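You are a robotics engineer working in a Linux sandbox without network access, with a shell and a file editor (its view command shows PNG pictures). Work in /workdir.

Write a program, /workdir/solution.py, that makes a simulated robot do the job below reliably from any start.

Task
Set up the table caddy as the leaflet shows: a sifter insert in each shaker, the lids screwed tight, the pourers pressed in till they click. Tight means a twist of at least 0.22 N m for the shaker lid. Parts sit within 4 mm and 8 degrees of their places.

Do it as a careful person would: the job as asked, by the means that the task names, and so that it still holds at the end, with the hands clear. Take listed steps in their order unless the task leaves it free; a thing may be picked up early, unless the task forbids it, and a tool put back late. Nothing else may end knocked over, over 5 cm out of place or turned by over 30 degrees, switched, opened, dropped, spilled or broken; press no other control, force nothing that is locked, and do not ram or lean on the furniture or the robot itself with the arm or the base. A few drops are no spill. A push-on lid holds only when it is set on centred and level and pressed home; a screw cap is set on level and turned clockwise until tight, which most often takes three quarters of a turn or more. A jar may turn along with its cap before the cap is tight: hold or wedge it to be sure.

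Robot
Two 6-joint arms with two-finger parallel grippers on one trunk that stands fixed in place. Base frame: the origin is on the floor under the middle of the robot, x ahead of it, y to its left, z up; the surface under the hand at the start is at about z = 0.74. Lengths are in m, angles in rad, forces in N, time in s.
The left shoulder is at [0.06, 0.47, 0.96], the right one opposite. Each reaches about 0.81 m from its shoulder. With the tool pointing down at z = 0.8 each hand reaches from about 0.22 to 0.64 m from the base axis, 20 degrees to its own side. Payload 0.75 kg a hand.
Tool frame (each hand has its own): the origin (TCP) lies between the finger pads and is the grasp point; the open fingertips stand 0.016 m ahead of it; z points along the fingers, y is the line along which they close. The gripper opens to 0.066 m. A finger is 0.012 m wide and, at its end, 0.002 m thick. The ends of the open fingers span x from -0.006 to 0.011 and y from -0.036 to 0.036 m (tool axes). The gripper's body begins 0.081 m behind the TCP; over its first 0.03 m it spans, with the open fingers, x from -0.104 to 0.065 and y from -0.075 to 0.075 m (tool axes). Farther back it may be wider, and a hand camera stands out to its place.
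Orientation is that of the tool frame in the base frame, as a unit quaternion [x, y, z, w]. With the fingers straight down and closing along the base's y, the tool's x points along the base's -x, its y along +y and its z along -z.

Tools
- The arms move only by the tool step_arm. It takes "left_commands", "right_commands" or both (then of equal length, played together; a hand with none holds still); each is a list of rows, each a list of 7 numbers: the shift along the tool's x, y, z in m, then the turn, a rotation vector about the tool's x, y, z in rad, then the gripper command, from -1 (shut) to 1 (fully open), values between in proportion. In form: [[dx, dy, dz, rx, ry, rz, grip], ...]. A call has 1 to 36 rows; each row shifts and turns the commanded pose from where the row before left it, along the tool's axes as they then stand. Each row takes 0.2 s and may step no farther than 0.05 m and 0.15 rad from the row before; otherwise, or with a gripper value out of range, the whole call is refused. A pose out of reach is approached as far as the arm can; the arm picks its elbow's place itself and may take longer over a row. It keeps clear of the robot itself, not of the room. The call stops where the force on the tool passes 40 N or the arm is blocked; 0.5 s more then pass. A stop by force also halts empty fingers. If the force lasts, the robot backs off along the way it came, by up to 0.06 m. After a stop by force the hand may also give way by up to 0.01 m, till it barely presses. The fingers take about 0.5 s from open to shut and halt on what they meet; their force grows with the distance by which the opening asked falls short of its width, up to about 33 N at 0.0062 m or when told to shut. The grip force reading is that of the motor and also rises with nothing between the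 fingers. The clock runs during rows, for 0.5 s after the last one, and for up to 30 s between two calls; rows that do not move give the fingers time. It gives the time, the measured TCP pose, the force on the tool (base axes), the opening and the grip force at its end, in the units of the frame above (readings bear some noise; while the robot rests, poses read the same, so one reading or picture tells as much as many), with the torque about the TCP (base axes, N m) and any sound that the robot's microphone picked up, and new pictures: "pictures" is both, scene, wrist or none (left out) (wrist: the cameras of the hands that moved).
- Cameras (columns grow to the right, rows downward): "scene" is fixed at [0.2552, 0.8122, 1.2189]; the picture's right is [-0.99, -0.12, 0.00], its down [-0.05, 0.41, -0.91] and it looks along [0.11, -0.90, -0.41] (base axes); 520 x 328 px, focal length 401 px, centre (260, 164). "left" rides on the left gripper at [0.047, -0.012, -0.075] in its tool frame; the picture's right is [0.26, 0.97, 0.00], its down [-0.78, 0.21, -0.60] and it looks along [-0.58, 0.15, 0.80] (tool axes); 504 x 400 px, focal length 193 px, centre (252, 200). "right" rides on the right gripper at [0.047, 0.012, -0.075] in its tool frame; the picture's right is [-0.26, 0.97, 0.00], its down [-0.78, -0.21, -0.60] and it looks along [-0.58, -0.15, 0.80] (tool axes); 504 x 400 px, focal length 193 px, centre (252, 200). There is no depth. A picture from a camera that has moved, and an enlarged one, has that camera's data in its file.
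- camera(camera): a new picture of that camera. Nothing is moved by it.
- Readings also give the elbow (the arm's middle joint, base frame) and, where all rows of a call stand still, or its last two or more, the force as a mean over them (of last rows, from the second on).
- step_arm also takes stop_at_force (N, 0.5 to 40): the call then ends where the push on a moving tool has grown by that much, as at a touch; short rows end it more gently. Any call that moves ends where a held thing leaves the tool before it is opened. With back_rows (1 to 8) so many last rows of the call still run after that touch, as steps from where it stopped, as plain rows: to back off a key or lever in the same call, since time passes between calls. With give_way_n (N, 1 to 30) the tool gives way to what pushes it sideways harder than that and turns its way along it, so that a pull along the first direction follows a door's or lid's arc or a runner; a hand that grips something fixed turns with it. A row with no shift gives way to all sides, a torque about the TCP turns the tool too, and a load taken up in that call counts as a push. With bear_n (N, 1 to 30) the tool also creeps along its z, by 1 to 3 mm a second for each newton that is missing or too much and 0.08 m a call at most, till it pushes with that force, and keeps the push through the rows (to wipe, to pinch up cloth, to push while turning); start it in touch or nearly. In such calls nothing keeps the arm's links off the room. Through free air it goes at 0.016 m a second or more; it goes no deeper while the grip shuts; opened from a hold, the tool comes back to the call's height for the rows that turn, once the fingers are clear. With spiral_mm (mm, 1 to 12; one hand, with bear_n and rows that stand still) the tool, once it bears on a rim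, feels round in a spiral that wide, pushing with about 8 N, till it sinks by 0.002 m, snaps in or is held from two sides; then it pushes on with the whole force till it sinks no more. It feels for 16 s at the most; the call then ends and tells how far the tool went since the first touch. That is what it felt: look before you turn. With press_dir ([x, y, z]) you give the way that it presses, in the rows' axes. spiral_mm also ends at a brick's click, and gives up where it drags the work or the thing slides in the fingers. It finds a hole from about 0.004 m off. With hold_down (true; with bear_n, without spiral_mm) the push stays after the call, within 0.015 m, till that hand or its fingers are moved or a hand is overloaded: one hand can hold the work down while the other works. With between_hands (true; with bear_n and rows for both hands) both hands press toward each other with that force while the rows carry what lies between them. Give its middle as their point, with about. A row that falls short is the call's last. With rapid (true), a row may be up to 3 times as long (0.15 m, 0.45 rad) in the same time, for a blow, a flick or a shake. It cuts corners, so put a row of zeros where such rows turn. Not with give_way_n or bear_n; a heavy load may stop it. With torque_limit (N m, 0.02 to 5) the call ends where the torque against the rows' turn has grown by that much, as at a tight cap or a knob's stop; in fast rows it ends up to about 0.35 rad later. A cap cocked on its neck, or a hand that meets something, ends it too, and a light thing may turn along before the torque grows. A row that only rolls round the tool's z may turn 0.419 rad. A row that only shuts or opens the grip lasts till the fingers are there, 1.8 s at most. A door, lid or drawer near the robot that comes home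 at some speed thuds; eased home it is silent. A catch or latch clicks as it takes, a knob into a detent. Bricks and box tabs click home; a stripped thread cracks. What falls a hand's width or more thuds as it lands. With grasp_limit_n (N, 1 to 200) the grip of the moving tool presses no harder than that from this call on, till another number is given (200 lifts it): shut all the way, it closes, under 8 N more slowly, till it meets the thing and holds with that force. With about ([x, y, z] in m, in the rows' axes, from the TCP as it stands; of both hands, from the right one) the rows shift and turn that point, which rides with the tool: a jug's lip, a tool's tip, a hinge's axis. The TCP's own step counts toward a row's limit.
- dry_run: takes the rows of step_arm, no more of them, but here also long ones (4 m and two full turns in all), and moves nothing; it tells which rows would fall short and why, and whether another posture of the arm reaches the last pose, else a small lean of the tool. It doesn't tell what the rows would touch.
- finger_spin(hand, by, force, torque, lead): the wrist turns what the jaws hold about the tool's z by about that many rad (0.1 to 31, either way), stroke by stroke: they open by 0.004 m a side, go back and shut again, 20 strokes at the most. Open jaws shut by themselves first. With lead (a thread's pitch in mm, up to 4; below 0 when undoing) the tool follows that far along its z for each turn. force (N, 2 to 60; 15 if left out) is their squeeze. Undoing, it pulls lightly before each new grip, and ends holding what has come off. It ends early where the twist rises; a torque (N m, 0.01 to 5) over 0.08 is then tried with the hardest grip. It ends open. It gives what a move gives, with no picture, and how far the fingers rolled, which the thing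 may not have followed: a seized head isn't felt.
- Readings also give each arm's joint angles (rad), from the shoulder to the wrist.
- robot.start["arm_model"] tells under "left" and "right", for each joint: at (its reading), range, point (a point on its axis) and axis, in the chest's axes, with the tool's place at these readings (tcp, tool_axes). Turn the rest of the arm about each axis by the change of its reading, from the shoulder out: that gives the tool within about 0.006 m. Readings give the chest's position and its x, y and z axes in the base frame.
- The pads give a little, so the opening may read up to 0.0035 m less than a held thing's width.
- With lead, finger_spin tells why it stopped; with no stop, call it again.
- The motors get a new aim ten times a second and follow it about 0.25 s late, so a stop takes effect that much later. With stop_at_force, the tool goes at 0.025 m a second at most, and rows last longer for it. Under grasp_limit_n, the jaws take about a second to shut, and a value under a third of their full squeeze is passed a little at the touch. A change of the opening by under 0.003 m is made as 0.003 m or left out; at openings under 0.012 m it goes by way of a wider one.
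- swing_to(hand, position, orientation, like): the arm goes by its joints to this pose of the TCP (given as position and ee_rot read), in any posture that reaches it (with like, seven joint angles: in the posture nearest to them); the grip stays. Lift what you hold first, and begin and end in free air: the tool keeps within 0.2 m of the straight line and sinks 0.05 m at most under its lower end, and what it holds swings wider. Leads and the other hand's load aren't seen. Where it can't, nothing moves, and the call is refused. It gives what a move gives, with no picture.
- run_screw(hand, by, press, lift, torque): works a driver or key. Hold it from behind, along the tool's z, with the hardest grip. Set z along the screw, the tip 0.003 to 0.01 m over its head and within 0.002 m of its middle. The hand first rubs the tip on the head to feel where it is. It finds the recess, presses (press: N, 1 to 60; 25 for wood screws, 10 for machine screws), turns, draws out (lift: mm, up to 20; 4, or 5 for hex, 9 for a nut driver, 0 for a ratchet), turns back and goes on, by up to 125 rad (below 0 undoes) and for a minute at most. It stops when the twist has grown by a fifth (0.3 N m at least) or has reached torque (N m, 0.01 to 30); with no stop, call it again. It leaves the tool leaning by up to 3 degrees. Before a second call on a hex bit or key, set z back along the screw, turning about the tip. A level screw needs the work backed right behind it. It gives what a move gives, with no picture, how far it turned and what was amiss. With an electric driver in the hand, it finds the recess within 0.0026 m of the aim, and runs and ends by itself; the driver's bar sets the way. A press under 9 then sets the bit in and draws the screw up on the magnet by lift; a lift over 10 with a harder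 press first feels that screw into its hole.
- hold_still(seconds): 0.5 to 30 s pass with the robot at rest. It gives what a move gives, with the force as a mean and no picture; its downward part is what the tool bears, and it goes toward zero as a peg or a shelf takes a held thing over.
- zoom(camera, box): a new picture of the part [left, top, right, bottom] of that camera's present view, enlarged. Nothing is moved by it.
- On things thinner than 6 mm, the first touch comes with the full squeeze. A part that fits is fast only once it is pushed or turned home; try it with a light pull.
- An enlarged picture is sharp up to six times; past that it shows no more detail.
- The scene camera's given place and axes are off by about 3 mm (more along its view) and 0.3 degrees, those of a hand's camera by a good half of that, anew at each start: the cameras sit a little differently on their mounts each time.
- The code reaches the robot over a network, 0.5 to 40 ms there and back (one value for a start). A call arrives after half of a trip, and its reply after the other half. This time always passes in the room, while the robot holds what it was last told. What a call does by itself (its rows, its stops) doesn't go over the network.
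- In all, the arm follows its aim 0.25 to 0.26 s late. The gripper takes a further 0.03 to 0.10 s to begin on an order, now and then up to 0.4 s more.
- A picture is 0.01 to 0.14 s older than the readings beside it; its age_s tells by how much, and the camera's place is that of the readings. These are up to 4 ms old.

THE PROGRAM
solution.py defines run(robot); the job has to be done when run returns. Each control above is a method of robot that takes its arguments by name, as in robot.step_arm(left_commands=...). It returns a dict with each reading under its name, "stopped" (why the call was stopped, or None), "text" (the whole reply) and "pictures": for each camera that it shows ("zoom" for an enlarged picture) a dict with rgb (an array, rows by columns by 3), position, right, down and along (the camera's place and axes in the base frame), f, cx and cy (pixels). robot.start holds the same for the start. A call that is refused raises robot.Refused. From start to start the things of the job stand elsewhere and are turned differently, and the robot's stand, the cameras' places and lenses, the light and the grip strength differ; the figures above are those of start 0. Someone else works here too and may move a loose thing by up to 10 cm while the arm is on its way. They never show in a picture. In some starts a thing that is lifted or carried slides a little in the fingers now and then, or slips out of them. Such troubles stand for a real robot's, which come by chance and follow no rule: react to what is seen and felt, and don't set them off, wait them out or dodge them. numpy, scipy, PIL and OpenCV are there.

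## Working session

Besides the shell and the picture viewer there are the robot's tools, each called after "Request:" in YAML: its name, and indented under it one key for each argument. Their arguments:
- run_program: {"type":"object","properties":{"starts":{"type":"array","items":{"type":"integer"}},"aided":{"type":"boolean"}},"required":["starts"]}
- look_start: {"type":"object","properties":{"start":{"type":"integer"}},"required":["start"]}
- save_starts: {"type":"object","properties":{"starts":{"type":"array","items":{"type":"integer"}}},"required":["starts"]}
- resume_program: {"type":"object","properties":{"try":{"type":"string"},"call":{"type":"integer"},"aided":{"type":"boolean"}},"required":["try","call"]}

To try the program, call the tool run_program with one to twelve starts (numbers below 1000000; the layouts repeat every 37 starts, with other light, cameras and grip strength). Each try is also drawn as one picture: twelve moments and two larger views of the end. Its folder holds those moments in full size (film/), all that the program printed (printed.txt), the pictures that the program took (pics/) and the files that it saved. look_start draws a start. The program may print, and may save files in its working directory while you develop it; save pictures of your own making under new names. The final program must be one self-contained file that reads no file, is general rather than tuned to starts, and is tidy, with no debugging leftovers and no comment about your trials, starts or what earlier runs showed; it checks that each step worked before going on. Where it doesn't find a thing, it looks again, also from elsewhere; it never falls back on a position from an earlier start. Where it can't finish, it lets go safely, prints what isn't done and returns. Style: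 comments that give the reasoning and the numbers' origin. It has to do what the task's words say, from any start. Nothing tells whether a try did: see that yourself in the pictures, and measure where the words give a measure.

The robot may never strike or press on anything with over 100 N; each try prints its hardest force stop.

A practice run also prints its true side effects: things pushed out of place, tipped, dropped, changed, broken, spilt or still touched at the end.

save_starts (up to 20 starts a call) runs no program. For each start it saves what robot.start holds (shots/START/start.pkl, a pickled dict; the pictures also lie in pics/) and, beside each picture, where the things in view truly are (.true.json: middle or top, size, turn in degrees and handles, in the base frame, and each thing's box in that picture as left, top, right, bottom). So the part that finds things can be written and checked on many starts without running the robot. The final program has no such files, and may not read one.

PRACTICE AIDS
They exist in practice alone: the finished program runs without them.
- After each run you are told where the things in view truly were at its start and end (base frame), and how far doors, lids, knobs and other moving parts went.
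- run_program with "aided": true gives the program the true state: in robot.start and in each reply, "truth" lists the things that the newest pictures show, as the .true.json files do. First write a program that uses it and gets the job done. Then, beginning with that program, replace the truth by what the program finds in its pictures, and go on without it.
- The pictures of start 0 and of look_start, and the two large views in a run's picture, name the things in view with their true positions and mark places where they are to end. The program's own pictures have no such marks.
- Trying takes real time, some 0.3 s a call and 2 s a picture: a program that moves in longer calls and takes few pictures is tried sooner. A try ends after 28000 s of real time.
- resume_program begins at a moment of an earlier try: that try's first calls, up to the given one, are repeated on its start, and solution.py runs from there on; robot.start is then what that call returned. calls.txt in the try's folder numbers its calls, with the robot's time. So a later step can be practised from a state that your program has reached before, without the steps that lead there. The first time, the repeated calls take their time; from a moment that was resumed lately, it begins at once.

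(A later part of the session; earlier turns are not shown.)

```bash
cd /workdir; cat src/25_arm.py src/58_world.py
```

```text
# ---------------------------------------------------------------- moving an arm
FULL_GAP, NO_GAP = 0.066, 0.0004  # shut on the card, the gap reads 0.001
STIFFNESS = np.array([120, 280, 250, 45, 110, 20.0])  # N m per rad, from pressing on the table


def usual_lead(q, way):
    """How far a soft joint rests short of its aim: from gravity, and from friction in the way that
    it last moved. Both grow with the links' lever arms (rad, found by stepping each joint to and fro)."""
    fore = np.sin(q[1] + q[2])
    hand = fore * np.cos(q[4]) + np.cos(q[1] + q[2]) * np.sin(q[4]) * np.cos(q[3])
    elbow = fore + hand / 2
    shoulder = np.sin(q[1] + DOG_LEG) + elbow
    return (way * [0.002, 0.0087 * shoulder, 0.0083, 0.0033, 0.0043, 0.0016]
            - [0, 0.004 + 0.0087 * shoulder, 0.0073 * elbow, 0, 0.005 * hand, 0])


class Stopped(Exception):
    """A move ended early: it met something, or the held thing left the fingers."""


class Arm(Kinematics):
    """Moves one arm to true poses. It keeps track of the commanded pose, `aim`."""

    def __init__(self, robot, name):
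        super().__init__(name, robot.start)
        self.robot = robot
        self.reply = robot.start
        self.aim = self.read_pose(self.reply)
        self.target = self.joints  # where the joints are meant to be
        self.way = np.zeros(6, int)  # the way that each joint last moved
        self.learnt = np.zeros((3, 6))  # for each way, what this arm needs beyond the usual lead
        self.opening = FULL_GAP
        self.adrift = True  # whether the aim is only roughly known
        self.engaged = False  # whether the fingers, or their load, are down among things
        self.clicks = 0
        self.taken_at = None  # the tool's pose at its last grasp
        self.load, self.hold, self.width = None, None, 0.0  # the held part, the tool in its frame, its width

    @property
    def joints(self):
        return self.inverse(self.read_pose(self.reply))

    @property
    def pose(self):
        return self.true_pose(self.joints)

    @property
    def gap(self):
        return self.reply[self.name + "_finger_gap"]

    @property
    def goal(self):
        """Where the tool is meant to be."""
        return self.true_pose(self.target)

    @property
    def lead(self):
        """The joints' aim less their target."""
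        return usual_lead(self.target, self.way) + self.learnt[self.way, range(6)]

    @property
    def load_pose(self):
        return self.pose @ inv(self.hold)

    def true_pose(self, q):
        return self.forward(q + self.offsets(q))

    def joints_for(self, T):
        q = self.inverse(T)
        if not np.isfinite(q).all():
            raise Stopped("out of reach")
        return q - self.offsets(q - self.errors[:6])

    def rows_to(self, T):
        """Rows from the aim to T, split to keep within 0.05 m and 0.15 rad each."""
        start, twist = self.aim, between(self.aim, T)
        count = int(max(norm(twist[:3]) / 0.049, norm(twist[3:]) / 0.149)) + 1
        rows = []
        for k in range(1, count + 1):
            goal = nudged(start, twist * k / count)
            step = inv(self.aim) @ goal
            rows.append([*step[:3, 3].tolist(), *rotvec(step[:3, :3]).tolist(),
                         2 * float(self.opening) / FULL_GAP - 1])
            self.aim = goal
        return rows

    def send(self, rows, **options):
        for k in range(0, len(rows), 36):
            try:
                self.reply = self.robot.step_arm(**{self.name + "_commands": rows[k:k + 36]},
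                                                 pictures="none", **options)
                why = self.reply["stopped"] or ("out of reach" in self.reply["text"] and "out of reach")
                self.clicks += "snap" in str(self.reply.get("heard"))
            except self.robot.Refused as refusal:
                why = str(refusal)
            if why:
                self.take_over()
                raise Stopped(why)

    def take_over(self):
        """After a stop or one of the robot's own skills, it goes on from where the tool is."""
        self.target = self.joints
        self.aim = self.forward(self.target + self.lead)
        self.adrift = True

    def follow(self, path, **options):
        """Goes through these joint places, leading each joint by its friction."""
        rows = []
        for q in path:
            self.way = np.where(abs(q - self.target) > 0.0007, np.sign(q - self.target), self.way).astype(int)
            self.target = q
            rows += self.rows_to(self.forward(q + self.lead))
        self.send(rows, **options)

    def line_path(self, start, T, step):
        twist = between(start, T)
        count = int(max(norm(twist[:3]) / step, norm(twist[3:]) / min(0.13, 8 * step))) + 1
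        return [self.joints_for(nudged(start, twist * k / count)) for k in range(1, count + 1)]

    def line(self, *poses, step=0.03, **options):
        """Straight lines through these true poses, `step` m in each 0.2 s."""
        path = []
        for start, T in zip((self.goal,) + poses, poses):
            path += self.line_path(start, T, step)
        self.follow(path, **options)

    def trim(self):
        """After a move in free air: what each joint still misses goes into its lead."""
        miss = np.clip(self.target - self.joints, -0.008, 0.008)
        self.learnt += 0.15 * miss
        self.learnt[self.way, range(6)] += 0.3 * miss
        self.learnt = self.learnt.clip(-0.012, 0.012)

    def press(self, T, force):
        """Aims past a pose by as much as the joints give under a downward force, so that the
        tool pushes straight and does not drift sideways."""
        q = self.target = self.joints_for(T)
        sink = (self.forward(q)[2, 3] - self.forward(q + 1e-4 * np.eye(6))[:, 2, 3]) / 1e-4
        self.send(self.rows_to(self.forward(q + self.lead + sink * force / STIFFNESS)))

    def twist(self, poses, torque):
        """Turns through these poses, one in each 0.2 s. Returns whether this torque ended it."""
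        try:
            self.follow([self.joints_for(T) for T in poses], torque_limit=torque)
        except Stopped as why:
            if "torque" not in str(why):
                raise
            return True
        return False

    def grip(self, opening):
        self.opening = float(np.clip(opening, 0, FULL_GAP))
        self.send(self.rows_to(self.aim))

    def fix_aim(self):
        """The robot's own joint move, here to where the tool already is, makes the aim known again."""
        aim = self.forward(self.target + usual_lead(self.target, 0 * self.way))
        try:
            self.reply = self.robot.swing_to(hand=self.name, position=aim[:3, 3].tolist(),
                                             orientation=Rotation.from_matrix(aim[:3, :3]).as_quat().tolist(),
                                             like=list(self.reply[self.name + "_joint angles"]))
        except self.robot.Refused:
            return
        self.aim, self.way, self.adrift = aim, 0 * self.way, False

    def travel(self, T, speed=1.0):
        """Along a straight line in joint space; at full speed the tool makes 0.2 m a second."""
        start, goal = self.target, self.joints_for(T)
        probe = self.forward(np.linspace(start, goal, 9))
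        twists = np.array([between(a, b) for a, b in zip(probe, probe[1:])])
        count = int(8 * max(norm(twists[:, :3]).max() / 0.04, norm(twists[:, 3:]).max() / 0.135) / speed) + 1
        self.follow(np.linspace(start, goal, count + 1)[1:])

    def rest(self):
        """Lets the arm come to rest, since a picture is up to 0.14 s older than its readings."""
        self.reply = self.robot.hold_still(seconds=0.5)

    def look(self, box=None):
        """A picture of this hand's camera, or of a box in it (as shares of its size), enlarged."""
        if box is None:
            return View(self.robot.camera(camera=self.name)["pictures"][self.name], self, self.reply)
        box = np.round(np.tile(self.frame, 2) * box).astype(int).tolist()
        return View(self.robot.zoom(camera=self.name, box=box)["pictures"]["zoom"], self, self.reply)

    def look_at(self, point, radius):
        """A picture enlarged to a ball round a point."""
        x, y, z = apply(inv(self.pose @ self.mount @ self.remount()), point)
        z = max(z, 0.02)
        half = np.clip(self.focal * radius * norm([x, y, z]) / z ** 2 / self.frame[1], 1 / 12, 1 / 2)
        middle = np.clip(self.focal * np.array([x, y]) / z / self.frame + 0.5, half, 1 - half)
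        return self.look(np.r_[middle - half, middle + half])
# ---------------------------------------------------------------- what stands where
TRAY_Z, TRAY_SIZE = 0.758, np.array([0.13, 0.195])
POCKET_DEPTH = 0.020
HOLDERS = {CARD: grid([-0.04, 0.04], [-0.011, 0.011], [0.012]), POURER: level(ring(0.012, 8), 0.018)}  # on the tray
MAP_CORNER, MAP_STEP, MAP_SHAPE = np.array([0.0, -0.9]), 0.003, (360, 600)
MARGINS = (0.002, 0.005, 0.010, 0.020)  # room kept to the side, from the least to the wanted


def past_edge(T, size, points):
    """How far points lie outside a level oblong; below zero within it."""
    return (abs(apply(inv(T), points)[..., :2]) - size / 2).max(-1)


class Part:
    """A part of the job. `seat` is the place that it sits in; it is `done` once it stays there."""

    def __init__(self, kind, T):
        self.kind, self.pose, self.seat, self.done = kind, T, None, False
        self.turned, self.tight = 0.0, False  # for a lid
        self.failed = []  # tool poses at which taking it has gone wrong
        self.trusted = False  # whether a search has shown it where a close look did not

    @property
    def middle(self):
        return apply(self.pose, self.kind.middle)

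    @property
    def shape(self):
        return self.kind.seated if self.seat else self.kind.shapes(self.pose)[0]

    @property
    def solids(self):
        return [apply(self.pose, s) for s in self.kind.solids]


class Seat:
    """A place that takes a part: a pocket of the caddy, or the top of what sits in the seat `below`."""

    def __init__(self, world, kind, below=None):
        self.world, self.kind, self.below = world, kind, below
        # How far the part's foot goes down past the mouth. A lid comes onto the insert's flange.
        self.depth = {INSERT: 0.0074, LID: 0.0106, POURER: 0.0178}.get(kind, POCKET_DEPTH)
        if below is None:
            self.name, self.local = kind.name, pose([*PLACES[kind.name][:2], 0])
        else:
            self.name, self.local = below.name, shifted(below.local, UP * (below.kind.height - below.depth))

    @property
    def mouth(self):
        """The part's pose as its foot is about to go in."""
        return self.world.caddy @ self.local

    @property
    def pose(self):
        return shifted(self.mouth, -UP * self.depth)

    @property
    def occupant(self):
        return next((p for p in self.world.parts if p.seat is self), None)

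    @property
    def under(self):
        return [] if self.below is None else [self.below.occupant] + self.below.under

    @property
    def filled(self):
        return self.occupant is not None and self.occupant.done

    @property
    def finished(self):
        return self.filled and (self.kind is not LID or self.occupant.tight)


class Heights:
    """How high the things reach over each spot of the table, widened by each of the MARGINS."""

    def __init__(self, solids, sill):
        self.sill = sill
        heights = np.zeros(MAP_SHAPE, np.float32)
        for corners in sorted(solids, key=lambda s: s[:, 2].max()):
            cells = np.round(((corners[:, :2] - MAP_CORNER) / MAP_STEP - 0.5) * 16).astype(np.int32)
            cv2.fillConvexPoly(heights, cv2.convexHull(cells[:, ::-1].copy()), float(corners[:, 2].max()), shift=4)
        self.plain = heights.ravel()
        self.wide = []
        for margin in MARGINS:  # filling has already added half a cell
            n = int(margin / MAP_STEP)
            disc = norm(grid(span(n, 1), span(n, 1))) <= n + 0.3
            self.wide.append(cv2.dilate(heights, disc.reshape(2 * n + 1, -1).astype(np.uint8)).ravel())

    @staticmethod
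    def cells(x, y):
        i = np.clip((x - MAP_CORNER[0]) / MAP_STEP, 0, MAP_SHAPE[0] - 1).astype(np.int32)
        j = np.clip((y - MAP_CORNER[1]) / MAP_STEP, 0, MAP_SHAPE[1] - 1).astype(np.int32)
        return i * MAP_SHAPE[1] + j

    def room(self, poses, points, spare=0.0):
        """How many of the MARGINS a body keeps at each pose; `spare` is its room beneath."""
        points = np.float32(np.c_[points, np.ones(len(points))].T)
        kept = np.zeros(len(poses), int)
        for k in range(0, len(poses), 1000):
            x, y, z = (np.float32(poses[k:k + 1000, axis]) @ points for axis in range(3))
            z[(y < self.sill) & (abs(z - 1.017) < 0.035)] = 0  # the window's sill juts out of the wall
            cells, z = self.cells(x, y), z - np.float32(spare)
            kept[k:k + 1000] = sum((wide.take(cells) < z).all(1) for wide in self.wide)
        return kept


class World:
    """Poses of the board's top, the caddy, the tray and the leaflet; and the parts."""

    def __init__(self, board, caddy):
        self.board, self.caddy = board, caddy
        self.tray = self.leaflet = None
        self.first_caddy = caddy
        self.holders, self.parts = [], []  # holders: (kind, the pose of a part that stands in it)
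        self.doubts = []  # blocks in which a lost part may stand
        shakers, cruets = ([Seat(self, kind) for kind in kinds] for kinds in (SHAKERS, CRUETS))
        inserts = [Seat(self, INSERT, seat) for seat in shakers]
        # The leaflet's steps, in its order.
        self.steps = [shakers, inserts, [Seat(self, LID, seat) for seat in inserts], [Seat(self, POT)],
                      [Seat(self, CARD)], cruets, [Seat(self, POURER, seat) for seat in cruets]]

    def move_caddy(self, T):
        """It stays level on the board, and takes its parts along."""
        T = flat_pose(*T[:2, 3], heading(T[:, 0]), CADDY_Z)
        for part in self.parts:
            if self.on_caddy(part.pose):
                part.pose = T @ inv(self.caddy) @ part.pose
        self.caddy = T

    def on_caddy(self, T):
        return past_edge(self.caddy, CADDY_SIZE, T[:3, 3]) < -0.003

    def of(self, *kinds):
        return [p for p in self.parts if p.kind in kinds]

    @property
    def lacking(self):
        return [kind for kind, count in WANTED.items() if len(self.of(kind)) < count]

    def is_free(self, name):
        return not any(p.seat and p.seat.name == name for p in self.parts)

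    def caddy_solid(self, top=0.0):
        return apply(self.caddy, grid([-0.145, 0.145], [-0.08, 0.08], [BOARD_Z - CADDY_Z, top]))

    def pockets(self):
        """Which cells of a map of heights lie in the caddy's pockets."""
        return Heights([apply(self.caddy, level(rectangle(*place, 0.005)[0][:, :2], 0)) for place in PLACES.values()], 0).plain > 0

    def furniture(self):
        """The room's measures are counted from the board's middle, as pictures of it give them."""
        solids = [apply(self.board, s) for s in (
            grid([-0.21, 1], [-1, 1], [TABLE_Z - BOARD_Z]),
            grid([-0.16, 0.16], [-0.44, 0.44], [0]),
            grid([-1, 1], [-1, -0.6], [2]),  # the wall
            grid([0.05, 0.35], [0.54, 0.85], [0.06]))]  # the towel
        solids.append(grid([0, 0.13], [-0.3, 0.3], [2]))  # the robot's own trunk
        if self.tray is not None:
            solids.append(apply(self.tray, grid(*np.outer(TRAY_SIZE / 2, [-1, 1]), [0])))
        if self.leaflet is not None:  # as steps, and as a block over its stand
            solids += [apply(self.leaflet, grid([x - 0.005, 0.22], [-0.212, 0.212], [1.73 * x + 0.003]))
                       for x in np.arange(1, 31) / 200]
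        return solids + [apply(T, HOLDERS[kind]) for kind, T in self.holders] + self.doubts

    def heights(self, *without, caddy_top=0.0):
        return Heights(self.furniture() + [self.caddy_solid(caddy_top)]
                       + [s for p in self.parts if p not in without for s in p.solids], self.board[1, 3] - 0.545)
```

```bash
cd /workdir; cat src/64_planning.py; cat src/30_views.py | sed -n 1,142p
```

```text
# ---------------------------------------------------------------- planning
REGRASP = 4.0  # the cost of setting a part down on its way, to take it again
# How the open hand may come to a part: how far out of square, how much wider than usual, and the cost.
# Only a lying bottle is taken out of square, by two sides; it rolls as the pads close.
APPROACHES = np.array([(0, 0, 0), (0, -0.007, 3), (0.35, 0.01, 2), (-0.35, 0.01, 2)])
LID_OPENING = 0.056  # the lid is 0.046 wide


def free_spots(heights, radius, count):
    """Places on the board with nothing within a radius: roomy ones, and spread all over it."""
    clear = (abs(heights.plain - BOARD_Z) < 0.001).reshape(MAP_SHAPE)
    room = cv2.distanceTransform(clear.astype(np.uint8), cv2.DIST_L2, 5) * MAP_STEP
    places = level(MAP_CORNER + (np.argwhere(room > radius) + 0.5) * MAP_STEP, BOARD_Z)
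    room, apart, spots = room[room > radius], np.full(len(places), 0.1), []
    while len(spots) < count and apart.max(initial=0) > 0.03:
        spots.append(places[(apart * np.minimum(room, 0.07) * (apart > 0.03)).argmax()])
        apart = np.minimum(apart, norm(places - spots[-1]))
    return np.array(spots).reshape(-1, 3)


def put_downs(world, heights, kind, stance=None):
    """Poses in which a part can wait, upright unless a stance is given. Small parts can also wait on
    the caddy, which often takes up all the room that both hands reach."""
    pockets = [world.caddy @ pose([*PLACES[k.name][:2], -POCKET_DEPTH]) for k in CRUETS if world.is_free(k.name)]
    upright, more = stance is None, []
    if kind is CARD and upright:  # from corner to corner of a pocket, leaning on its rim
        poses = [T @ pose(R=R @ rot_z(np.pi / 4) @ rot_x(0.19)) for T in pockets for R in turned(2 * np.pi, 4)]
        return np.reshape(poses, (-1, 4, 4))
    if kind is POT and upright:
        more = pockets
    if kind in (LID, INSERT) and upright:  # where the walls between the pockets meet the back wall
        more = [world.caddy @ pose([x, 0.06, 0]) for x in (-0.07, 0, 0.07)]
    stance = turned(kind.period, 1 + 3 * (kind in BOTTLES) + 5 * (kind is POURER)) if upright else stance
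    spots = free_spots(heights, norm(kind.hull[:, :2]).max() + 0.005, 40 if len(stance) == 1 else 20)
    poses = np.vstack([resting(kind, R, spots) for R in stance])
    poses = poses[[past_edge(world.board, BOARD_SIZE, apply(T, kind.hull)).max() < -0.006 for T in poses]]
    more = np.reshape(more, (-1, 4, 4))
    return np.vstack([poses[heights.room(poses, kind.body, -0.002) > 1],
                      more[heights.room(more, kind.body, -POCKET_DEPTH - 0.002) > 1]])


class Leg:
    """One carry: this arm takes the part by a grasp and brings it to a seat, or to a pose on the board."""

    def __init__(self, cost, part, arm, hold, approach, width, goal, seat):
        self.cost, self.part, self.arm, self.hold, self.width = cost, part, arm, hold, width
        self.goal, self.seat = goal, seat
        self.taking = pose(R=rot_z(approach[0])) @ hold  # the tool in the part's frame before the pads square it
        self.opening = opening_for(width + approach[1])


class Planner:
    """Finds the cheapest way for a part to a seat, with up to two stops on the way."""

    def __init__(self, world, arms):
        self.world, self.arms, self.known = world, arms, {}

    def remember(self, key, compute):
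            self.known[key] = compute()

    def taking(self, part):
        """For each arm and grasp: its cost, and the turn and the approach that have this cost."""
        def compute():
            heights, grasps = self.world.heights(part, *(part.seat.under if part.seat else [])), GRASPS[part.kind]
            cost = []
            for roll, wider, extra in APPROACHES[:4 if part.kind in BOTTLES and abs(part.pose[2, 2]) < 0.6 else 2]:
                T = part.pose @ pose(R=rot_z(roll))
                some, tools = grasp_efforts(self.arms, heights, part.kind, T[None], wider=wider)[0], T @ grasps.poses
                some[:, (grasps.width != 0.045) & (roll != 0)] = np.inf
                for failed in part.failed:  # try another way than one that went wrong
                    some += 3 * np.exp(-norm(tools[..., :3, :3] - failed[:3, :3]).sum(-1))
                lever = norm((backed(tools, -PAD)[..., :3, 3] - apply(T, 0.85 * part.kind.middle))[..., :2])
                cost.append(some + extra + 8 * (lever > 0.047))  # a cruet that lies would pivot about its neck
            cost = np.array(cost)
            return cost.min((0, 3)) + grasps.cost, cost.min(0).argmin(-1), APPROACHES[cost.min(3).argmin(0)]
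        return self.remember(part, compute)

    def seat_efforts(self, seat, heights, turn=np.eye(4)):
        """The hand needs room at the seat, and also while the part is tipped on its way in."""
        cost = grasp_efforts(self.arms, heights, seat.kind, (seat.pose @ turn)[None])[0]
        for a, arm in enumerate(self.arms):
            T = tipped(seat, arm, rise=-EASING[seat.kind][3]) @ turn
            cost[a] = np.maximum(cost[a], grasp_efforts([arm], heights, seat.kind, T[None], backs=(0,))[0, 0])
        return cost + GRASPS[seat.kind].seat_cost[:, None]

    def seating(self, seat, *others, gone=None):
        """As it will be once the seats `others` are filled, and the part `gone` is in the hand."""
        def compute():
            extra = [Part(s.kind, s.pose) for s in others]
            self.world.parts += extra
            heights = self.world.heights(gone, *seat.under)
            del self.world.parts[len(self.world.parts) - len(extra):]
            return cheapest(self.seat_efforts(seat, heights))
        return self.remember((seat, others, gone), compute)

    def least(self, seat, *others):
        return (self.seating(seat, *others)[0] + GRASPS[seat.kind].cost).min()

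    def stops(self, part, seats):
        """Poses to set a part down at, the seat of each if any, and their grasps' costs and turns."""
        kind, lying = part.kind, bool(abs(part.pose[2, 2]) < 0.6)
        leaning = bool(kind in (LID, INSERT) and part.pose[2, 2] < 0.8)
        rolled = bool(lying and kind.period == np.pi / 2 and abs(part.pose[2, :2]).min() > 0.4)

        def compute():
            heights, poses = self.world.heights(), []
            # A lying part may first have to be turned round, to be taken from its top end.
            # A flat one that leans far may be let go tilted, to rock back onto its foot.
            for stance in ([None] + lying * [[R @ rot_z(np.pi / 4 * rolled) for R in tilted(np.pi / 2, 12)]]
                           + leaning * [tilted(0.6, 6)]):
                poses += list(put_downs(self.world, heights, kind, stance))
            stops, cost = [(T, None) for T in poses], grasp_efforts(self.arms, heights, kind, np.reshape(poses, (-1, 4, 4)))
            for seat in seats if kind is POURER else []:  # it can wait loosely in any cruet, turned any way
                heights, turns = self.world.heights(*seat.under), [pose(R=R) for R in turned(2 * np.pi, 12)]
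                stops += [(seat.pose @ turn, seat) for turn in turns]
                cost = np.vstack([cost, [self.seat_efforts(seat, heights, turn) for turn in turns]])
            return stops, *cheapest(cost)
        return self.remember((id(GRASPS[kind]), lying, rolled, leaning), compute)

    def first_leg(self, part, seat, seats):
        """The first carry of the best way, with the whole way's cost; None if there is none."""
        grasps = GRASPS[part.kind]
        take, take_turn, approach = self.taking(part)
        put, put_turn = self.seating(seat, gone=part if norm(part.middle - seat.mouth[:3, 3]) < 0.2 else None)

        def leg(costs, turns, goal, to):
            a, g = np.unravel_index(costs.argmin(), costs.shape)
            hold = grasps.poses[g, take_turn[a, g]]
            # The part's frame is turned by one of its equal turns, so that the hold stays the same.
            return Leg(costs[a, g], part, self.arms[a], hold, approach[a, g], grasps.width[g],
                       goal @ grasps.poses[g, turns[a, g]] @ inv(hold), to)

        best = leg(take + put, put_turn, seat.pose, seat)
        if best.cost > REGRASP + 1 and np.isfinite(take.min() + put.min()):
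            stops, cost, turn = self.stops(part, seats)
            if stops:
                onward = (cost + grasps.cost + put).min((1, 2)) + REGRASP
                if ((take + cost).min((1, 2)) + onward).min() > 3 * REGRASP:
                    onward = np.minimum(onward, (cost + grasps.cost + (cost + onward[:, None, None]).min(0)).min((1, 2)) + REGRASP)
                total = take + cost + onward[:, None, None]
                k = total.min((1, 2)).argmin()
                best = min(best, leg(total[k], turn[k], *stops[k]), key=lambda leg: leg.cost)
        return best if np.isfinite(best.cost) else None

    def next_leg(self, pairs):
        """Of these (part, seat) pairs, the one to go on with: a cheap one, and before all one whose
        seat would be hard to get at once the others are filled. The pourers begin far from the tray,
        so that one can be handed over in a nearer cruet."""
        seats = list(dict.fromkeys(seat for _, seat in pairs))
        empty = [s for s in seats if s.occupant is None]
        legs = []
        for part, seat in pairs:
            leg = self.first_leg(part, seat, empty) if seat.occupant in (None, part) else None
            if leg:
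                now, last = self.least(seat), self.least(seat, *(s for s in empty if s is not seat))
                far = norm((seat.mouth - self.world.tray)[:2, 3]) * (seat.kind is POURER)
                legs.append((min(leg.cost, 8) - 2 * min(last - now, 8) - 100 * far - 50 * bool(part.seat), leg))
        return min(legs, key=lambda pair: pair[0], default=(0, None))[1]


# How a part is eased in: it is tipped, its lowest point dips into the mouth, slides to the
# mouth's wall, which centres it, and then it is set upright. The numbers are the distance of
# that point from the axis, the angle, how far inside the wall it dips, how deep, how far it is
# pushed past the wall, and how deep it is set upright. A lid goes over its neck, so its lowest
# point starts outside. A shaker rocks in its pocket, so its neck gives way to an insert.
# A pourer's plug tapers, so it goes straight in.
EASING = {**dict.fromkeys(SHAKERS, (0.030, 0.15, 0.003, 0.003, 0.002, 0.006)),
          **dict.fromkeys(CRUETS, (0.030, 0.12, 0.003, 0.003, 0.002, 0.006)),
          POT: (0.015, 0.2, 0.003, 0.003, 0.002, 0.006), INSERT: (0.015, 0.27, 0.0035, 0.0035, 0.004, 0.004),
          LID: (0.020, 0.2, -0.002, 0.006, 0.0015, 0.009), CARD: (0.028, 0.25, 0.006, 0.008, 0.002, 0.008),
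          POURER: (0.008, 0, -0.0007, 0.003, 0, 0.005)}


def low_side(seat, arm):
    """A part is tipped towards the shoulder, since a soft arm that presses down drifts the other
    way; a bottle over its nearest corner, the card over its nearer end."""
    mouth = seat.mouth
    turn = heading(arm.shoulder - mouth[:3, 3]) - heading(mouth[:, 0])
    if seat.kind.period == np.pi / 2:
        turn -= wrap(turn - np.pi / 4, np.pi / 2)
    elif seat.kind is CARD:
        turn -= wrap(turn, np.pi)
    return compass(heading(mouth[:, 0]) + turn)


def tipped(seat, arm, share=1.0, slide=0.0, rise=0.0, mouth=None):
    """The part's pose over its seat, tipped by a share of its angle, then slid and raised."""
    reach, angle = EASING[seat.kind][:2]
    mouth, side = seat.mouth if mouth is None else mouth, low_side(seat, arm)
    low = mouth[:3, 3] + side * reach
    return pose(low + side * slide + UP * rise, rot(np.cross(UP, side) * angle * share)) @ pose(-low) @ mouth


def twist_plan(world, arms, lid):
    """The arm and the run of tool poses, clockwise from above, for the strokes that turn a lid.
    A long run needs few strokes, and an upright hand turns by its wrist alone."""
    heights, best = world.heights(lid, *lid.seat.under), (np.inf, None, None)
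    for arm, holds in itertools.product(arms, GRASPS[LID].poses[:, ::-1]):
        tools = lid.pose @ holds
        cost = effort(arm, heights, tools, LID_OPENING)
        cost[~(norm(arm.inverse(tools) - arm.inverse(np.roll(tools, 1, 0))) < 1)] = np.inf  # the wrist's range ends there
        entry = effort(arm, heights, tools, LID_OPENING, (0.02, 0.045, STAND_OFF))
        for first, count in itertools.product(range(len(tools)), range(3, 11)):
            run = (first + np.arange(count)) % len(tools)
            total = cost[run].max() + entry[run].max() / 2 + 16 / (count - 1) + 2 * (1 + tools[0, 2, 2]) + holds[0, 2, 0] / 2
            if total < best[0]:
                best = total, arm, holds[run]
    return best[1:]


def seats_cost(world, arms, caddy):
    """What the empty seats will cost, each in its turn, with the caddy at this pose."""
    model, costs = World(world.board, caddy), []
    model.leaflet = world.leaflet
    for seats, real_seats in zip(model.steps, world.steps):
        costs += [Planner(model, arms).least(seat) for seat, real in zip(seats, real_seats) if not real.filled]
        for seat in seats:
            model.parts.append(Part(seat.kind, seat.pose))
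            model.parts[-1].seat = seat
    return np.minimum(costs, 30)


def wall_grasp(world, arms, shift):
    """The cost, arm, tool pose and width for sliding the caddy by a wall between two empty pockets.
    The pull should pass near its middle, or it turns."""
    heights, best = world.heights(caddy_top=-POCKET_DEPTH), (np.inf, None, None, 0)
    for one, other in itertools.combinations([k.name for k in BOTTLES if world.is_free(k.name)], 2):
        a, b = (apply(world.caddy, [*PLACES[name][:2], -0.009]) for name in (one, other))
        if norm(b - a) < 0.075:
            tools = np.array([pose((a + b) / 2) @ grasp(0, heading(b - a) + side * np.pi / 2, lean)
                              for side in (1, -1) for lean in span(0.6, 0.15)])
            lever = abs(np.cross((a + b) / 2 - world.caddy[:3, 3], unit(shift))[2])
            for arm in arms:
                cost = 60 * lever + 3 * (1 + tools[:, 2, 2]) + np.maximum(
                    *(effort(arm, heights, pose(by) @ tools, 0.04, (0, 0.03, STAND_OFF)) for by in (0 * shift, shift)))
                best = min(best, (cost.min(), arm, tools[cost.argmin()], norm(b - a) - PLACES[one][2]), key=lambda g: g[0])
    return best


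def slide_plan(world, arms):
    """At the board's far edge some seats are out of easy reach. Returns the shift that helps most,
    and the grasp for it; or None. The caddy stays within 0.038 m of where it stood."""
    now = seats_cost(world, arms, world.caddy)
    if now.max(initial=0) < 6:
        return None
    heights, best, plan = world.heights(caddy_top=BOARD_Z - CADDY_Z), now.sum() - 4, None
    foot = level(rectangle(0, 0, *CADDY_SIZE, 0.008)[0][:, :2], BOARD_Z - CADDY_Z + 0.003)
    for far, way in grid([0.025, 0.038], np.pi + span(1.2, 0.4)):
        shift = (world.first_caddy - world.caddy)[:3, 3] + far * compass(way)
        path = pose(np.outer(np.linspace(0.2, 1, 9), shift)) @ world.caddy
        if norm(shift) > 0.012 and heights.room(path, foot).min() > 0:
            cost, *hold = wall_grasp(world, arms, shift)
            if np.isfinite(cost):
                cost = cost / 2 + seats_cost(world, arms, path[-1]).sum()
                if cost < best:
                    best, plan = cost, (shift, *hold)
    return plan
# ---------------------------------------------------------------- pictures

def camera_pose(picture):
    u, _, v = np.linalg.svd(np.array([picture["right"], picture["down"], picture["along"]]).T)
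    return pose(picture["position"], u @ v)


# The corners of one finger in tool axes, y counted from its pad, as the hand cameras show it.
FINGER = np.array([[x * s, y, z] for s in (1, -1) for x, y, z in
                   [(0.007, 0, 0.016), (0.007, 0.004, 0.016), (0.018, 0.002, -0.056),
                    (0.016, 0.036, -0.05)]])


FINGER_MOUNT = np.array([[x * s, y, z] for s in (1, -1) for x, y, z in
                         [(0.019, 0.003, -0.056), (0.019, 0.003, -0.07), (0.02, 0.018, -0.047),
                          (0.02, 0.05, -0.047), (0.02, 0.05, -0.07)]])


def sample(image, uv, nearest=False):
    """The image's values at pixel places (..., 2); zero outside."""
    n = uv.size // 2
    flat = np.zeros((-(-max(n, 1) // 1024) * 1024, 2), np.float32)  # remap wants short rows
    flat[:n] = uv.reshape(-1, 2)
    out = cv2.remap(image, flat.reshape(-1, 1024, 2), None,
                    cv2.INTER_NEAREST if nearest else cv2.INTER_LINEAR)
    return out.reshape(len(flat), -1)[:n].reshape(uv.shape[:-1] + image.shape[2:])


def tones(rgb):
    """Red over green, green over blue and lightness, all as logarithms: a surface keeps the
    first two, and a step keeps all three, in bright and in dim light."""
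    c = np.log(rgb.astype(np.float32) + 8)
    return c @ np.array([[1, 0, 1 / 3], [-1, 1, 1 / 3], [0, -1, 1 / 3]], np.float32)


def colour_cast(pictures):
    """Most of the room is grey, so the commonest colour in a camera's pictures is its cast."""
    c = np.vstack([tones(cv2.blur(rgb, (5, 5))[::4, ::4]).reshape(-1, 3) for rgb in pictures])
    c = c[(c[:, 2] > 4.2) & (c[:, 2] < 5.4), :2]
    cast = np.median(c, 0)
    for _ in range(5):
        cast = c[norm(c - cast) < 0.08].mean(0)
    return np.r_[cast, 0].astype(np.float32)


class View:
    """A picture with its camera. `free` is 0 where the camera's own fingers are."""

    def __init__(self, picture, kin=None, reply=None):
        self.rgb = cv2.GaussianBlur(np.asarray(picture["rgb"], np.uint8), (0, 0), 0.6)  # less grain
        self.small = tones(cv2.pyrDown(cv2.pyrDown(self.rgb)))
        self.f = picture["f"]
        self.centre = np.array([picture["cx"], picture["cy"]]) - 0.5  # pixel middles are whole
        self.given = self.T = camera_pose(picture)
        self.kin = kin
        self.free = np.ones(self.rgb.shape[:2], np.uint8)
        if kin:
            self.joints = kin.read_joints(reply)
            self.T = self.true_pose()
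            self.mask_fingers(reply[kin.name + "_finger_gap"])

    def copy(self):
        twin = copy.copy(self)
        twin.free = self.free.copy()
        return twin

    def true_pose(self, errors=None):
        return self.kin.correction(self.joints, errors) @ self.given @ self.kin.remount(errors)

    def mask_fingers(self, gap):
        camera = self.kin.mount @ self.kin.remount()
        for side in (1, -1):
            for part in (FINGER, FINGER_MOUNT):
                uv = self.project((part + [0, gap / 2, 0]) * [1, side, 1], camera)
                hull = cv2.convexHull(np.clip(uv, -3e4, 3e4).astype(np.int32))
                cv2.fillConvexPoly(self.free, hull, 0)
        margin = 2 * int(0.02 * self.f) + 1  # 2 mm at the fingertips, for the mount's error
        self.free = cv2.erode(self.free, np.ones((margin, margin), np.uint8))

    @property
    def eye(self):
        return self.T[:3, 3]

    def project(self, points, T=None):
        T = self.T if T is None else T
        X = (points - T[:3, 3]) @ T[:3, :3]
        return self.f * X[..., :2] / np.maximum(X[..., 2:], 1e-4) + self.centre

    def rays(self, uv):
        xy = (np.asarray(uv, float) - self.centre) / self.f
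        return np.concatenate([xy, np.ones_like(xy[..., :1])], -1) @ self.T[:3, :3].T

    def on_level(self, uv, z):
        d = self.rays(uv)
        return self.eye + d * (z - self.eye[2]) / np.minimum(d[..., 2:], -1e-3)

    def sees(self, points):
        return sample(self.free, self.project(points), True) > 0

    def pixel_size(self, point):
        return max((point - self.eye) @ self.T[:3, 2], 0.02) / self.f

    def colours(self, uv):
        return tones(sample(self.rgb, uv)) - self.kin.cast

    def snap(self, points, outward, along, reach, tone=0, towards=None):
        """Looks for each model edge within `reach` pixels across it.

        tone tells whether its inside is darker (-1) or lighter (1); or `towards` is the way
        that the colour steps going outward. With neither, any step counts.
        Returns the pixels found, the edges' normals there and the steps' strengths."""
        uv = self.project(points)
        t = unit(self.project(points + 1e-3 * along) - uv)
        n = np.stack([t[:, 1], -t[:, 0]], 1)
        n *= np.sign(((self.project(points + 1e-3 * outward) - uv) * n).sum(1))[:, None]
        pitch = max(0.5, reach / 10)
        s = span(reach + 3 * pitch, pitch)
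        line = uv[:, None] + n[:, None] * s[:, None]
        rgb = sum(np.float32(sample(self.rgb, line + k * pitch * t[:, None])) for k in (-2, 0, 2)) / 3
        d, plain = (c[:, 4:] + c[:, 3:-1] - c[:, 1:-3] - c[:, :-4] for c in (tones(rgb), rgb))
        if towards is None:
            tone = np.reshape(tone, (-1, 1))
            step = (norm(d[..., :2]) + np.where(tone, -tone * d[..., 2], abs(d[..., 2]))) / 2
        else:
            step = d @ towards / 2
        s = s[2:-2]
        k = (step * np.exp(-0.5 * (s / reach) ** 2))[:, 1:-1].argmax(1) + 1
        strength = step[np.arange(len(k)), k]
        # Logarithms draw a blurred edge towards its dark side, so the plain values place it.
        plain = (plain * plain[np.arange(len(k)), k][:, None]).sum(-1)
        k = np.where(abs(s - s[k][:, None]) < 1.2 + pitch, plain, -1)[:, 1:-1].argmax(1) + 1
        a, b, c = (plain[np.arange(len(k)), k + j] for j in (-1, 0, 1))
        offset = s[k] + pitch * np.clip((a - c) / np.minimum(2 * (a - 2 * b + c), -1e-6), -1, 1)
        clear = sample(self.free, line[:, ::3], True).min(1) > 0
        return uv + n * offset[:, None], n, strength * clear


def sharpest(views, points, count):
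    """For each view and point: whether it is among the few that show the point largest."""
    size = np.array([v.sees(points) * v.f / norm(points - v.eye) for v in views])
    limit = np.sort(size, 0)[-min(count, len(views))]
    return (size >= np.maximum(limit, 0.3 * size.max(0))) & (size > 0)
```

```bash
cd /workdir; awk '$1>=1040 && $1<=1420' runs/043_start151/log.txt | cut -c1-210
```

```text
1041 1398 grip 0.0229 0.0244 [0.6 -0.3 0.4 0.2 -0.1 0.0]
1042 1400 way 3 [1.0, 1.0, 1.0]
1047 1407 held 0.3042 [2.3 0.9 -2.9 -0.4 1.3 0.1] 0.0228
1049 1408 caddy 0.6437 [-0.2 0.6 0.8 0.1 0.1 0.2]
1051 1410  dip [1.7 4.2 15.8 1.7 -1.5 0.2] 10.06
1053 1413  up [5.2 8.3 15.3]
1054 1414  in [8.9 9.1 17.0] [-11.9, -11.0, 10.7]
1055 1416  wiggle [8.1 8.3 16.7]
1059 1420 held 0.5004 [14.3 1.0 -8.8 0.2 8.0 0.6] 0.0228
1061 1421 caddy 0.6346 [-0.1 0.4 0.7 0.2 0.1 -0.0]
1063 1424  dip [1.4 2.4 11.7 1.4 -0.8 -0.1] 7.526
1065 1426  up [5.9 7.4 11.2]
1066 1428  in [9.3 6.5 9.3] [-8.9, -10.3, 7.4]
1067 1430  wiggle [10.7 1.1 7.4]
1071 1434 held 0.298 [0.4 -0.5 -1.7 0.2 -0.1 -0.1] 0.0229
1073 1435 caddy 0.5783 [-0.1 -0.4 0.6 0.2 0.2 -0.0]
1075 1437  dip [-1.1 5.9 12.7 1.1 -1.3 0.3] 10.43
1077 1440  up [3.2 11.3 12.0]
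1078 1442  in [11.2 6.7 9.9] [-7.6, -9.0, 7.4]
1079 1444  wiggle [9.4 4.8 10.2]
1083 1448 held 0.3492 [0.3 -0.8 -1.6 0.5 0.2 -0.2] 0.0229
1085 1449 caddy 0.5878 [0.1 0.4 0.5 0.2 0.2 0.0]
1087 1451  dip [3.1 2.8 12.9 1.8 -1.1 -0.3] 8.779
1089 1454  up [7.4 7.6 11.6]
1090 1455  in [9.6 7.5 8.8] [-9.5, -9.1, 7.5]
1091 1457  wiggle [6.7 4.5 9.7]
1095 1461 held 0.3438 [1.2 0.9 -3.3 -0.7 0.5 -0.5] 0.0228
1097 1462 caddy 0.59 [0.1 -0.2 0.5 0.1 0.2 0.0]
1099 1465  dip [1.2 5.1 13.5 1.5 -1.2 0.3] 10.45
1101 1468  up [5.4 9.7 12.0]
1102 1469  in [9.6 7.2 8.2] [-8.2, -8.7, 7.8]
1103 1471  wiggle [7.0 5.5 9.0]
1103 1471 TROUBLE the chilli oil does not go in
1105 1474 way 3 [1.0, 1.0, 0.4]
1110 1480 held 0.4514 [8.4 -1.1 -12.7 -0.2 7.7 -0.2] 0.0228
1112 1483 down [3.2 10.3 15.8 2.1 -0.7 -0.5]
1118 1488 confirm chilli oil 0.1041 [6.8 -4.2 0.9 -0.0 -0.0 5.8]
1118 1488 TROUBLE the chilli oil has moved
1118 1488 way 1 [1.0]
1119 1492 way 1 [1.0]
1124 1497 way 1 [1.0]
1129 1502 way 1 [1.0]
1134 1506 way 1 [1.0]
1135 1508 way 1 [1.0]
1140 1514 still chilli oil 0.1128
1140 1514 faint chilli oil 1.557 [0.415 0.037 0.816]
1140 1514 way 1 [1.0]
1141 1523 way 1 [1.0]
1144 1528 way 1 [1.0]
1147 1534 way 1 [1.0]
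1150 1538 REFOUND chilli oil [0.414 0.036 0.816] [-0.001 -0.053 0.001] 1
1150 1538 ck cpu 74
1150 1538 LEG chilli oil left 1.833 0.0244 0.113 0.6 [0.414 0.036 0.816] chilli oil [0.561 0.014 0.762]
1150 1538 way 1 [1.0]
1153 1545 confirm chilli oil 0.7845 [0.6 -0.9 -1.5 0.0 -0.0 1.3]
1156 1548 confirm chilli oil 0.7822 [-0.0 -0.1 -0.1 0.0 -0.0 0.2]
1158 1550 at [1.8 -1.5 0.9 0.3 0.2 -0.1]
1160 1552 grip 0.023 0.0244 [0.4 -0.5 0.4 -0.0 -0.1 0.1]
1161 1554 way 3 [0.4, 1.0, 1.0]
1166 1560 held 0.8089 [1.0 -0.4 0.2 -0.0 0.2 0.7] 0.023
1168 1561 caddy 0.5833 [-1.3 1.6 1.8 0.0 -0.3 0.3]
1170 1564  dip [-0.9 2.0 2.1 0.1 -0.2 -0.5] -1.355
1172 1566  up [-1.3 0.6 0.4]
1173 1567  in [2.1 -1.5 0.5] [-7.8, 7.5, 13.0]
1174 1569  wiggle [1.4 -1.7 0.5]
1178 1573 held 0.8295 [3.8 0.4 -1.3 0.0 1.9 0.1] 0.0229
1180 1574 caddy 0.5479 [0.2 -0.1 1.8 -0.1 -0.2 0.0]
1182 1576  dip [-2.3 0.8 0.3 -0.1 0.0 -0.5] 0.5131
1184 1579  up [-2.1 0.8 -0.6]
1185 1580  in [2.1 -2.2 -0.7] [1.1, 0.0, 11.1]
1186 1582  wiggle [0.7 -1.0 -0.6]
1190 1586 held 0.837 [3.1 -0.3 -1.8 -0.1 1.9 -0.6] 0.0229
1192 1587 caddy 0.5981 [0.2 -0.6 1.3 0.1 -0.2 -0.0]
1194 1590  dip [-2.5 -0.3 -0.2 0.1 -0.2 -0.6] 0.2275
1196 1592  up [-1.9 -0.3 -0.1]
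1197 1593  in [3.1 -2.9 -0.2] [-9.5, 8.5, 9.9]
1198 1595  wiggle [1.4 -1.9 0.1]
1202 1599 held 0.8014 [4.5 -0.7 -3.8 -0.1 2.6 -0.4] 0.0229
1204 1600 caddy 0.5928 [-1.2 0.9 2.0 0.3 -0.4 0.2]
1206 1602  dip [-2.3 1.0 -0.5 0.1 0.1 -0.2] 0.5433
1208 1605  up [0.007 0.175 -0.666]
1209 1606  in [3.1 -3.2 -0.6] [-10.0, 8.2, 8.3]
1210 1608  wiggle [1.6 -1.8 -0.8]
1214 1612 held 0.8384 [2.9 0.2 -2.5 -0.3 1.9 -0.5] 0.0228
1216 1613 caddy 0.6055 [0.4 0.3 1.7 0.3 -0.1 -0.1]
1218 1615  dip [-2.1 1.3 -0.1 0.2 -0.1 -0.5] 0.1783
1220 1618  up [-1.1 0.2 -0.1]
1221 1619  in [2.7 -2.5 -0.3] [-8.1, 8.1, 8.7]
1222 1621  wiggle [2.1 -1.8 -0.1]
1222 1621 TROUBLE the chilli oil does not go in
1224 1623 way 2 [1.0, 1.0]
1228 1628 held 0.6867 [2.5 0.1 -3.4 -0.1 1.9 -0.3] 0.0228
1230 1630 down [-2.0 1.4 4.5 -0.5 0.9 0.9]
1236 1635 confirm chilli oil 0.7005 [-3.1 8.3 -0.3 -0.0 -0.0 1.4]
1236 1635 ck cpu 79
1236 1635 LEG chilli oil left 1.8 0.0244 0.113 0.6 [0.548 0.206 0.815] chilli oil [0.559 0.016 0.762]
1236 1635 way 1 [1.0]
1239 1641 confirm chilli oil 0.6664 [-0.0 0.5 -0.2 0.0 -0.0 0.0]
1242 1643 confirm chilli oil 0.6558 [-0.1 0.5 0.6 0.0 -0.0 0.2]
1244 1645 at [-0.6 0.3 -1.0 -0.2 -0.2 -0.1]
1246 1647 grip 0.0229 0.0244 [2.1 -1.0 1.8 -0.4 -0.4 0.3]
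1247 1648 way 2 [1.0, 1.0]
1251 1653 held 0.8198 [1.7 -1.0 -0.7 0.1 0.2 -0.1] 0.0229
1253 1654 caddy 0.587 [1.1 -1.0 1.4 -0.1 -0.1 -0.3]
1255 1656  dip [-4.1 -1.3 1.6 -0.6 0.2 0.1] 2.475
1257 1659  up [-3.6 -1.5 -0.4]
1258 1660  in [3.1 -1.8 -0.5] [3.2, -2.5, 13.3]
1259 1662  wiggle [1.4 -1.3 -0.5]
1263 1665 held 0.7108 [3.0 -0.9 -0.2 0.5 1.1 -0.1] 0.0229
1265 1666 caddy 0.5887 [-0.5 -0.4 1.2 0.0 -0.4 0.1]
1267 1669  dip [-0.8 3.9 -1.2 0.3 0.2 0.2] -0.5894
1269 1672  up [0.2 3.2 -1.8]
1270 1673  in [1.3 -2.1 -1.7] [1.5, -0.4, 11.8]
1271 1675  wiggle [-0.1 -1.2 -1.8]
1275 1678 held 0.8817 [12.9 -0.1 -13.2 0.1 9.9 -0.1] 0.0229
1277 1680 caddy 0.5849 [-0.4 1.3 1.8 0.2 -0.2 0.1]
1279 1682  dip [-2.2 1.7 1.1 -0.3 0.1 -0.0] 0.5525
1281 1685  up [0.371 -0.526 -0.352]
1282 1686  in [3.8 -3.6 -0.6] [-8.2, 7.7, 8.5]
1283 1688  wiggle [1.4 -1.1 -0.5]
1287 1692 held 0.8479 [5.3 0.7 -4.9 -0.3 3.4 0.2] 0.0229
1289 1693 caddy 0.5954 [-0.4 -0.4 1.1 0.3 -0.2 0.2]
1291 1695  dip [-1.4 1.3 0.9 -0.2 -0.2 -0.1] -0.8586
1293 1698  up [-1.1 -0.1 -0.4]
1294 1699  in [3.5 -3.4 -0.5] [-7.8, 7.1, 8.7]
1295 1701  wiggle [1.6 -1.7 -0.6]
1299 1704 held 0.8357 [4.6 0.0 -6.6 -0.2 3.8 -0.1] 0.0229
1301 1706 caddy 0.5932 [0.6 -1.2 0.7 0.2 0.0 -0.1]
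1303 1708  dip [-0.8 1.7 1.8 0.4 -0.6 -0.7] -2.21
1305 1711  up [0.415 -0.559 0.541]
1306 1712  in [3.3 -2.8 0.0] [-8.1, 6.5, 8.0]
1307 1714  wiggle [2.3 -1.6 0.3]
1307 1714 TROUBLE the chilli oil does not go in
1309 1716 way 2 [1.0, 0.4]
1313 1720 held 0.8244 [9.9 -0.9 -9.0 0.3 7.0 -0.3] 0.0229
1315 1722 down [2.2 0.1 5.4 -0.4 -0.9 -0.2]
1321 1726 confirm chilli oil 0.8361 [-2.3 1.8 0.5 -0.0 0.0 -0.2]
1321 1726 ck cpu 83
1321 1726 LEG chilli oil left 4.681 0.0244 0.113 0.75 [0.652 0.048 0.816] chilli oil [0.560 0.015 0.762]
1321 1726 way 1 [1.0]
1324 1733 confirm chilli oil 0.8184 [-1.1 -1.3 0.0 0.0 -0.0 -1.0]
1327 1736 confirm chilli oil 0.825 [-0.2 0.2 0.5 -0.0 -0.0 -0.2]
1329 1738 at [7.5 -0.1 0.7 -0.1 0.8 0.4]
1331 1740 grip 0.0208 0.0244 [-2.4 2.7 -3.3 0.5 0.2 -0.1]
1332 1741 way 2 [0.4, 1.0]
1336 1745 held 0.3726 [-1.1 -0.5 0.6 0.2 -0.6 0.1] 0.0207
1338 1746 caddy 0.4726 [0.3 -0.4 0.8 -0.8 -0.1 -0.6]
1340 1748  dip [-4.3 -1.7 2.8 -0.6 0.6 0.1] 3.43
1342 1751  up [-1.9 -0.8 2.1]
1343 1752  in [3.9 -1.1 1.9] [-8.9, 8.2, 11.9]
1344 1754 !! step_arm stopped in row 4 (left hand): the held thing left the tool; the commanded pose is now the measured one None
1344 1754 TROUBLE stopped in row 4 (left hand): the held thing left the tool; the commanded pose is now the measured one
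1350 1759 way 1 [1.0]
1355 1762 way 1 [1.0]
1360 1766 way 1 [1.0]
1365 1774 way 1 [1.0]
1366 1780 way 1 [1.0]
1371 1785 still chilli oil 0.2006
1371 1785 faint chilli oil 1.49 [0.661 0.015 0.786]
1371 1785 way 1 [1.0]
1372 1794 way 1 [1.0]
1375 1799 way 1 [1.0]
1378 1803 way 1 [1.0]
1379 1807 way 1 [1.0]
1382 1813 REFOUND chilli oil [0.662 0.015 0.785] [0.108 -0.004 -0.042] -0.3949
1382 1813 ck cpu 91
1382 1813 LEG olive oil right 13.99 0.0566 0.073 2.25 [0.473 -0.554 0.768] None [0.604 -0.273 0.782]
1382 1813 way 2 [1.0, 1.0]
1386 1823 confirm olive oil 0.6676 [-3.5 0.2 0.1 -0.0 0.0 2.0]
1389 1825 confirm olive oil 0.5792 [0.3 0.1 0.7 0.0 0.0 -0.7]
1391 1828 at [-0.9 1.5 -0.2 -0.0 0.1 -0.0]
1393 1830 grip 0.0561 0.0566 [2.9 -0.5 0.9 0.1 -0.3 0.1]
1394 1831 way 2 [0.4, 1.0]
1398 1837 held 0.4277 [-1.8 -0.9 3.7 0.5 -0.7 -0.2] 0.0561
1400 1839 down [-0.4 -0.6 0.4 -0.2 -0.2 0.2]
1406 1844 confirm olive oil 0.5278 [-5.7 0.2 -0.3 -0.0 -0.0 4.9]
1406 1844 ck cpu 95
1406 1844 LEG olive oil right 9.336 0.045 0.038 1.05 [0.633 -0.323 0.782] None [0.413 0.100 0.754]
1406 1844 way 2 [1.0, 1.0]
1410 1851 confirm olive oil 0.7165 [2.1 1.4 1.4 0.0 0.0 -3.3]
1413 1853 confirm olive oil 0.7589 [0.0 -0.0 0.7 0.0 0.0 -0.1]
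1415 1856 at [-0.6 1.0 -1.7 -0.2 -0.3 -0.0]
1417 1858 grip 0.0475 0.045 [2.6 0.2 2.8 0.4 -0.5 -0.2]
1418 1860 way 2 [1.0, 0.4]
```

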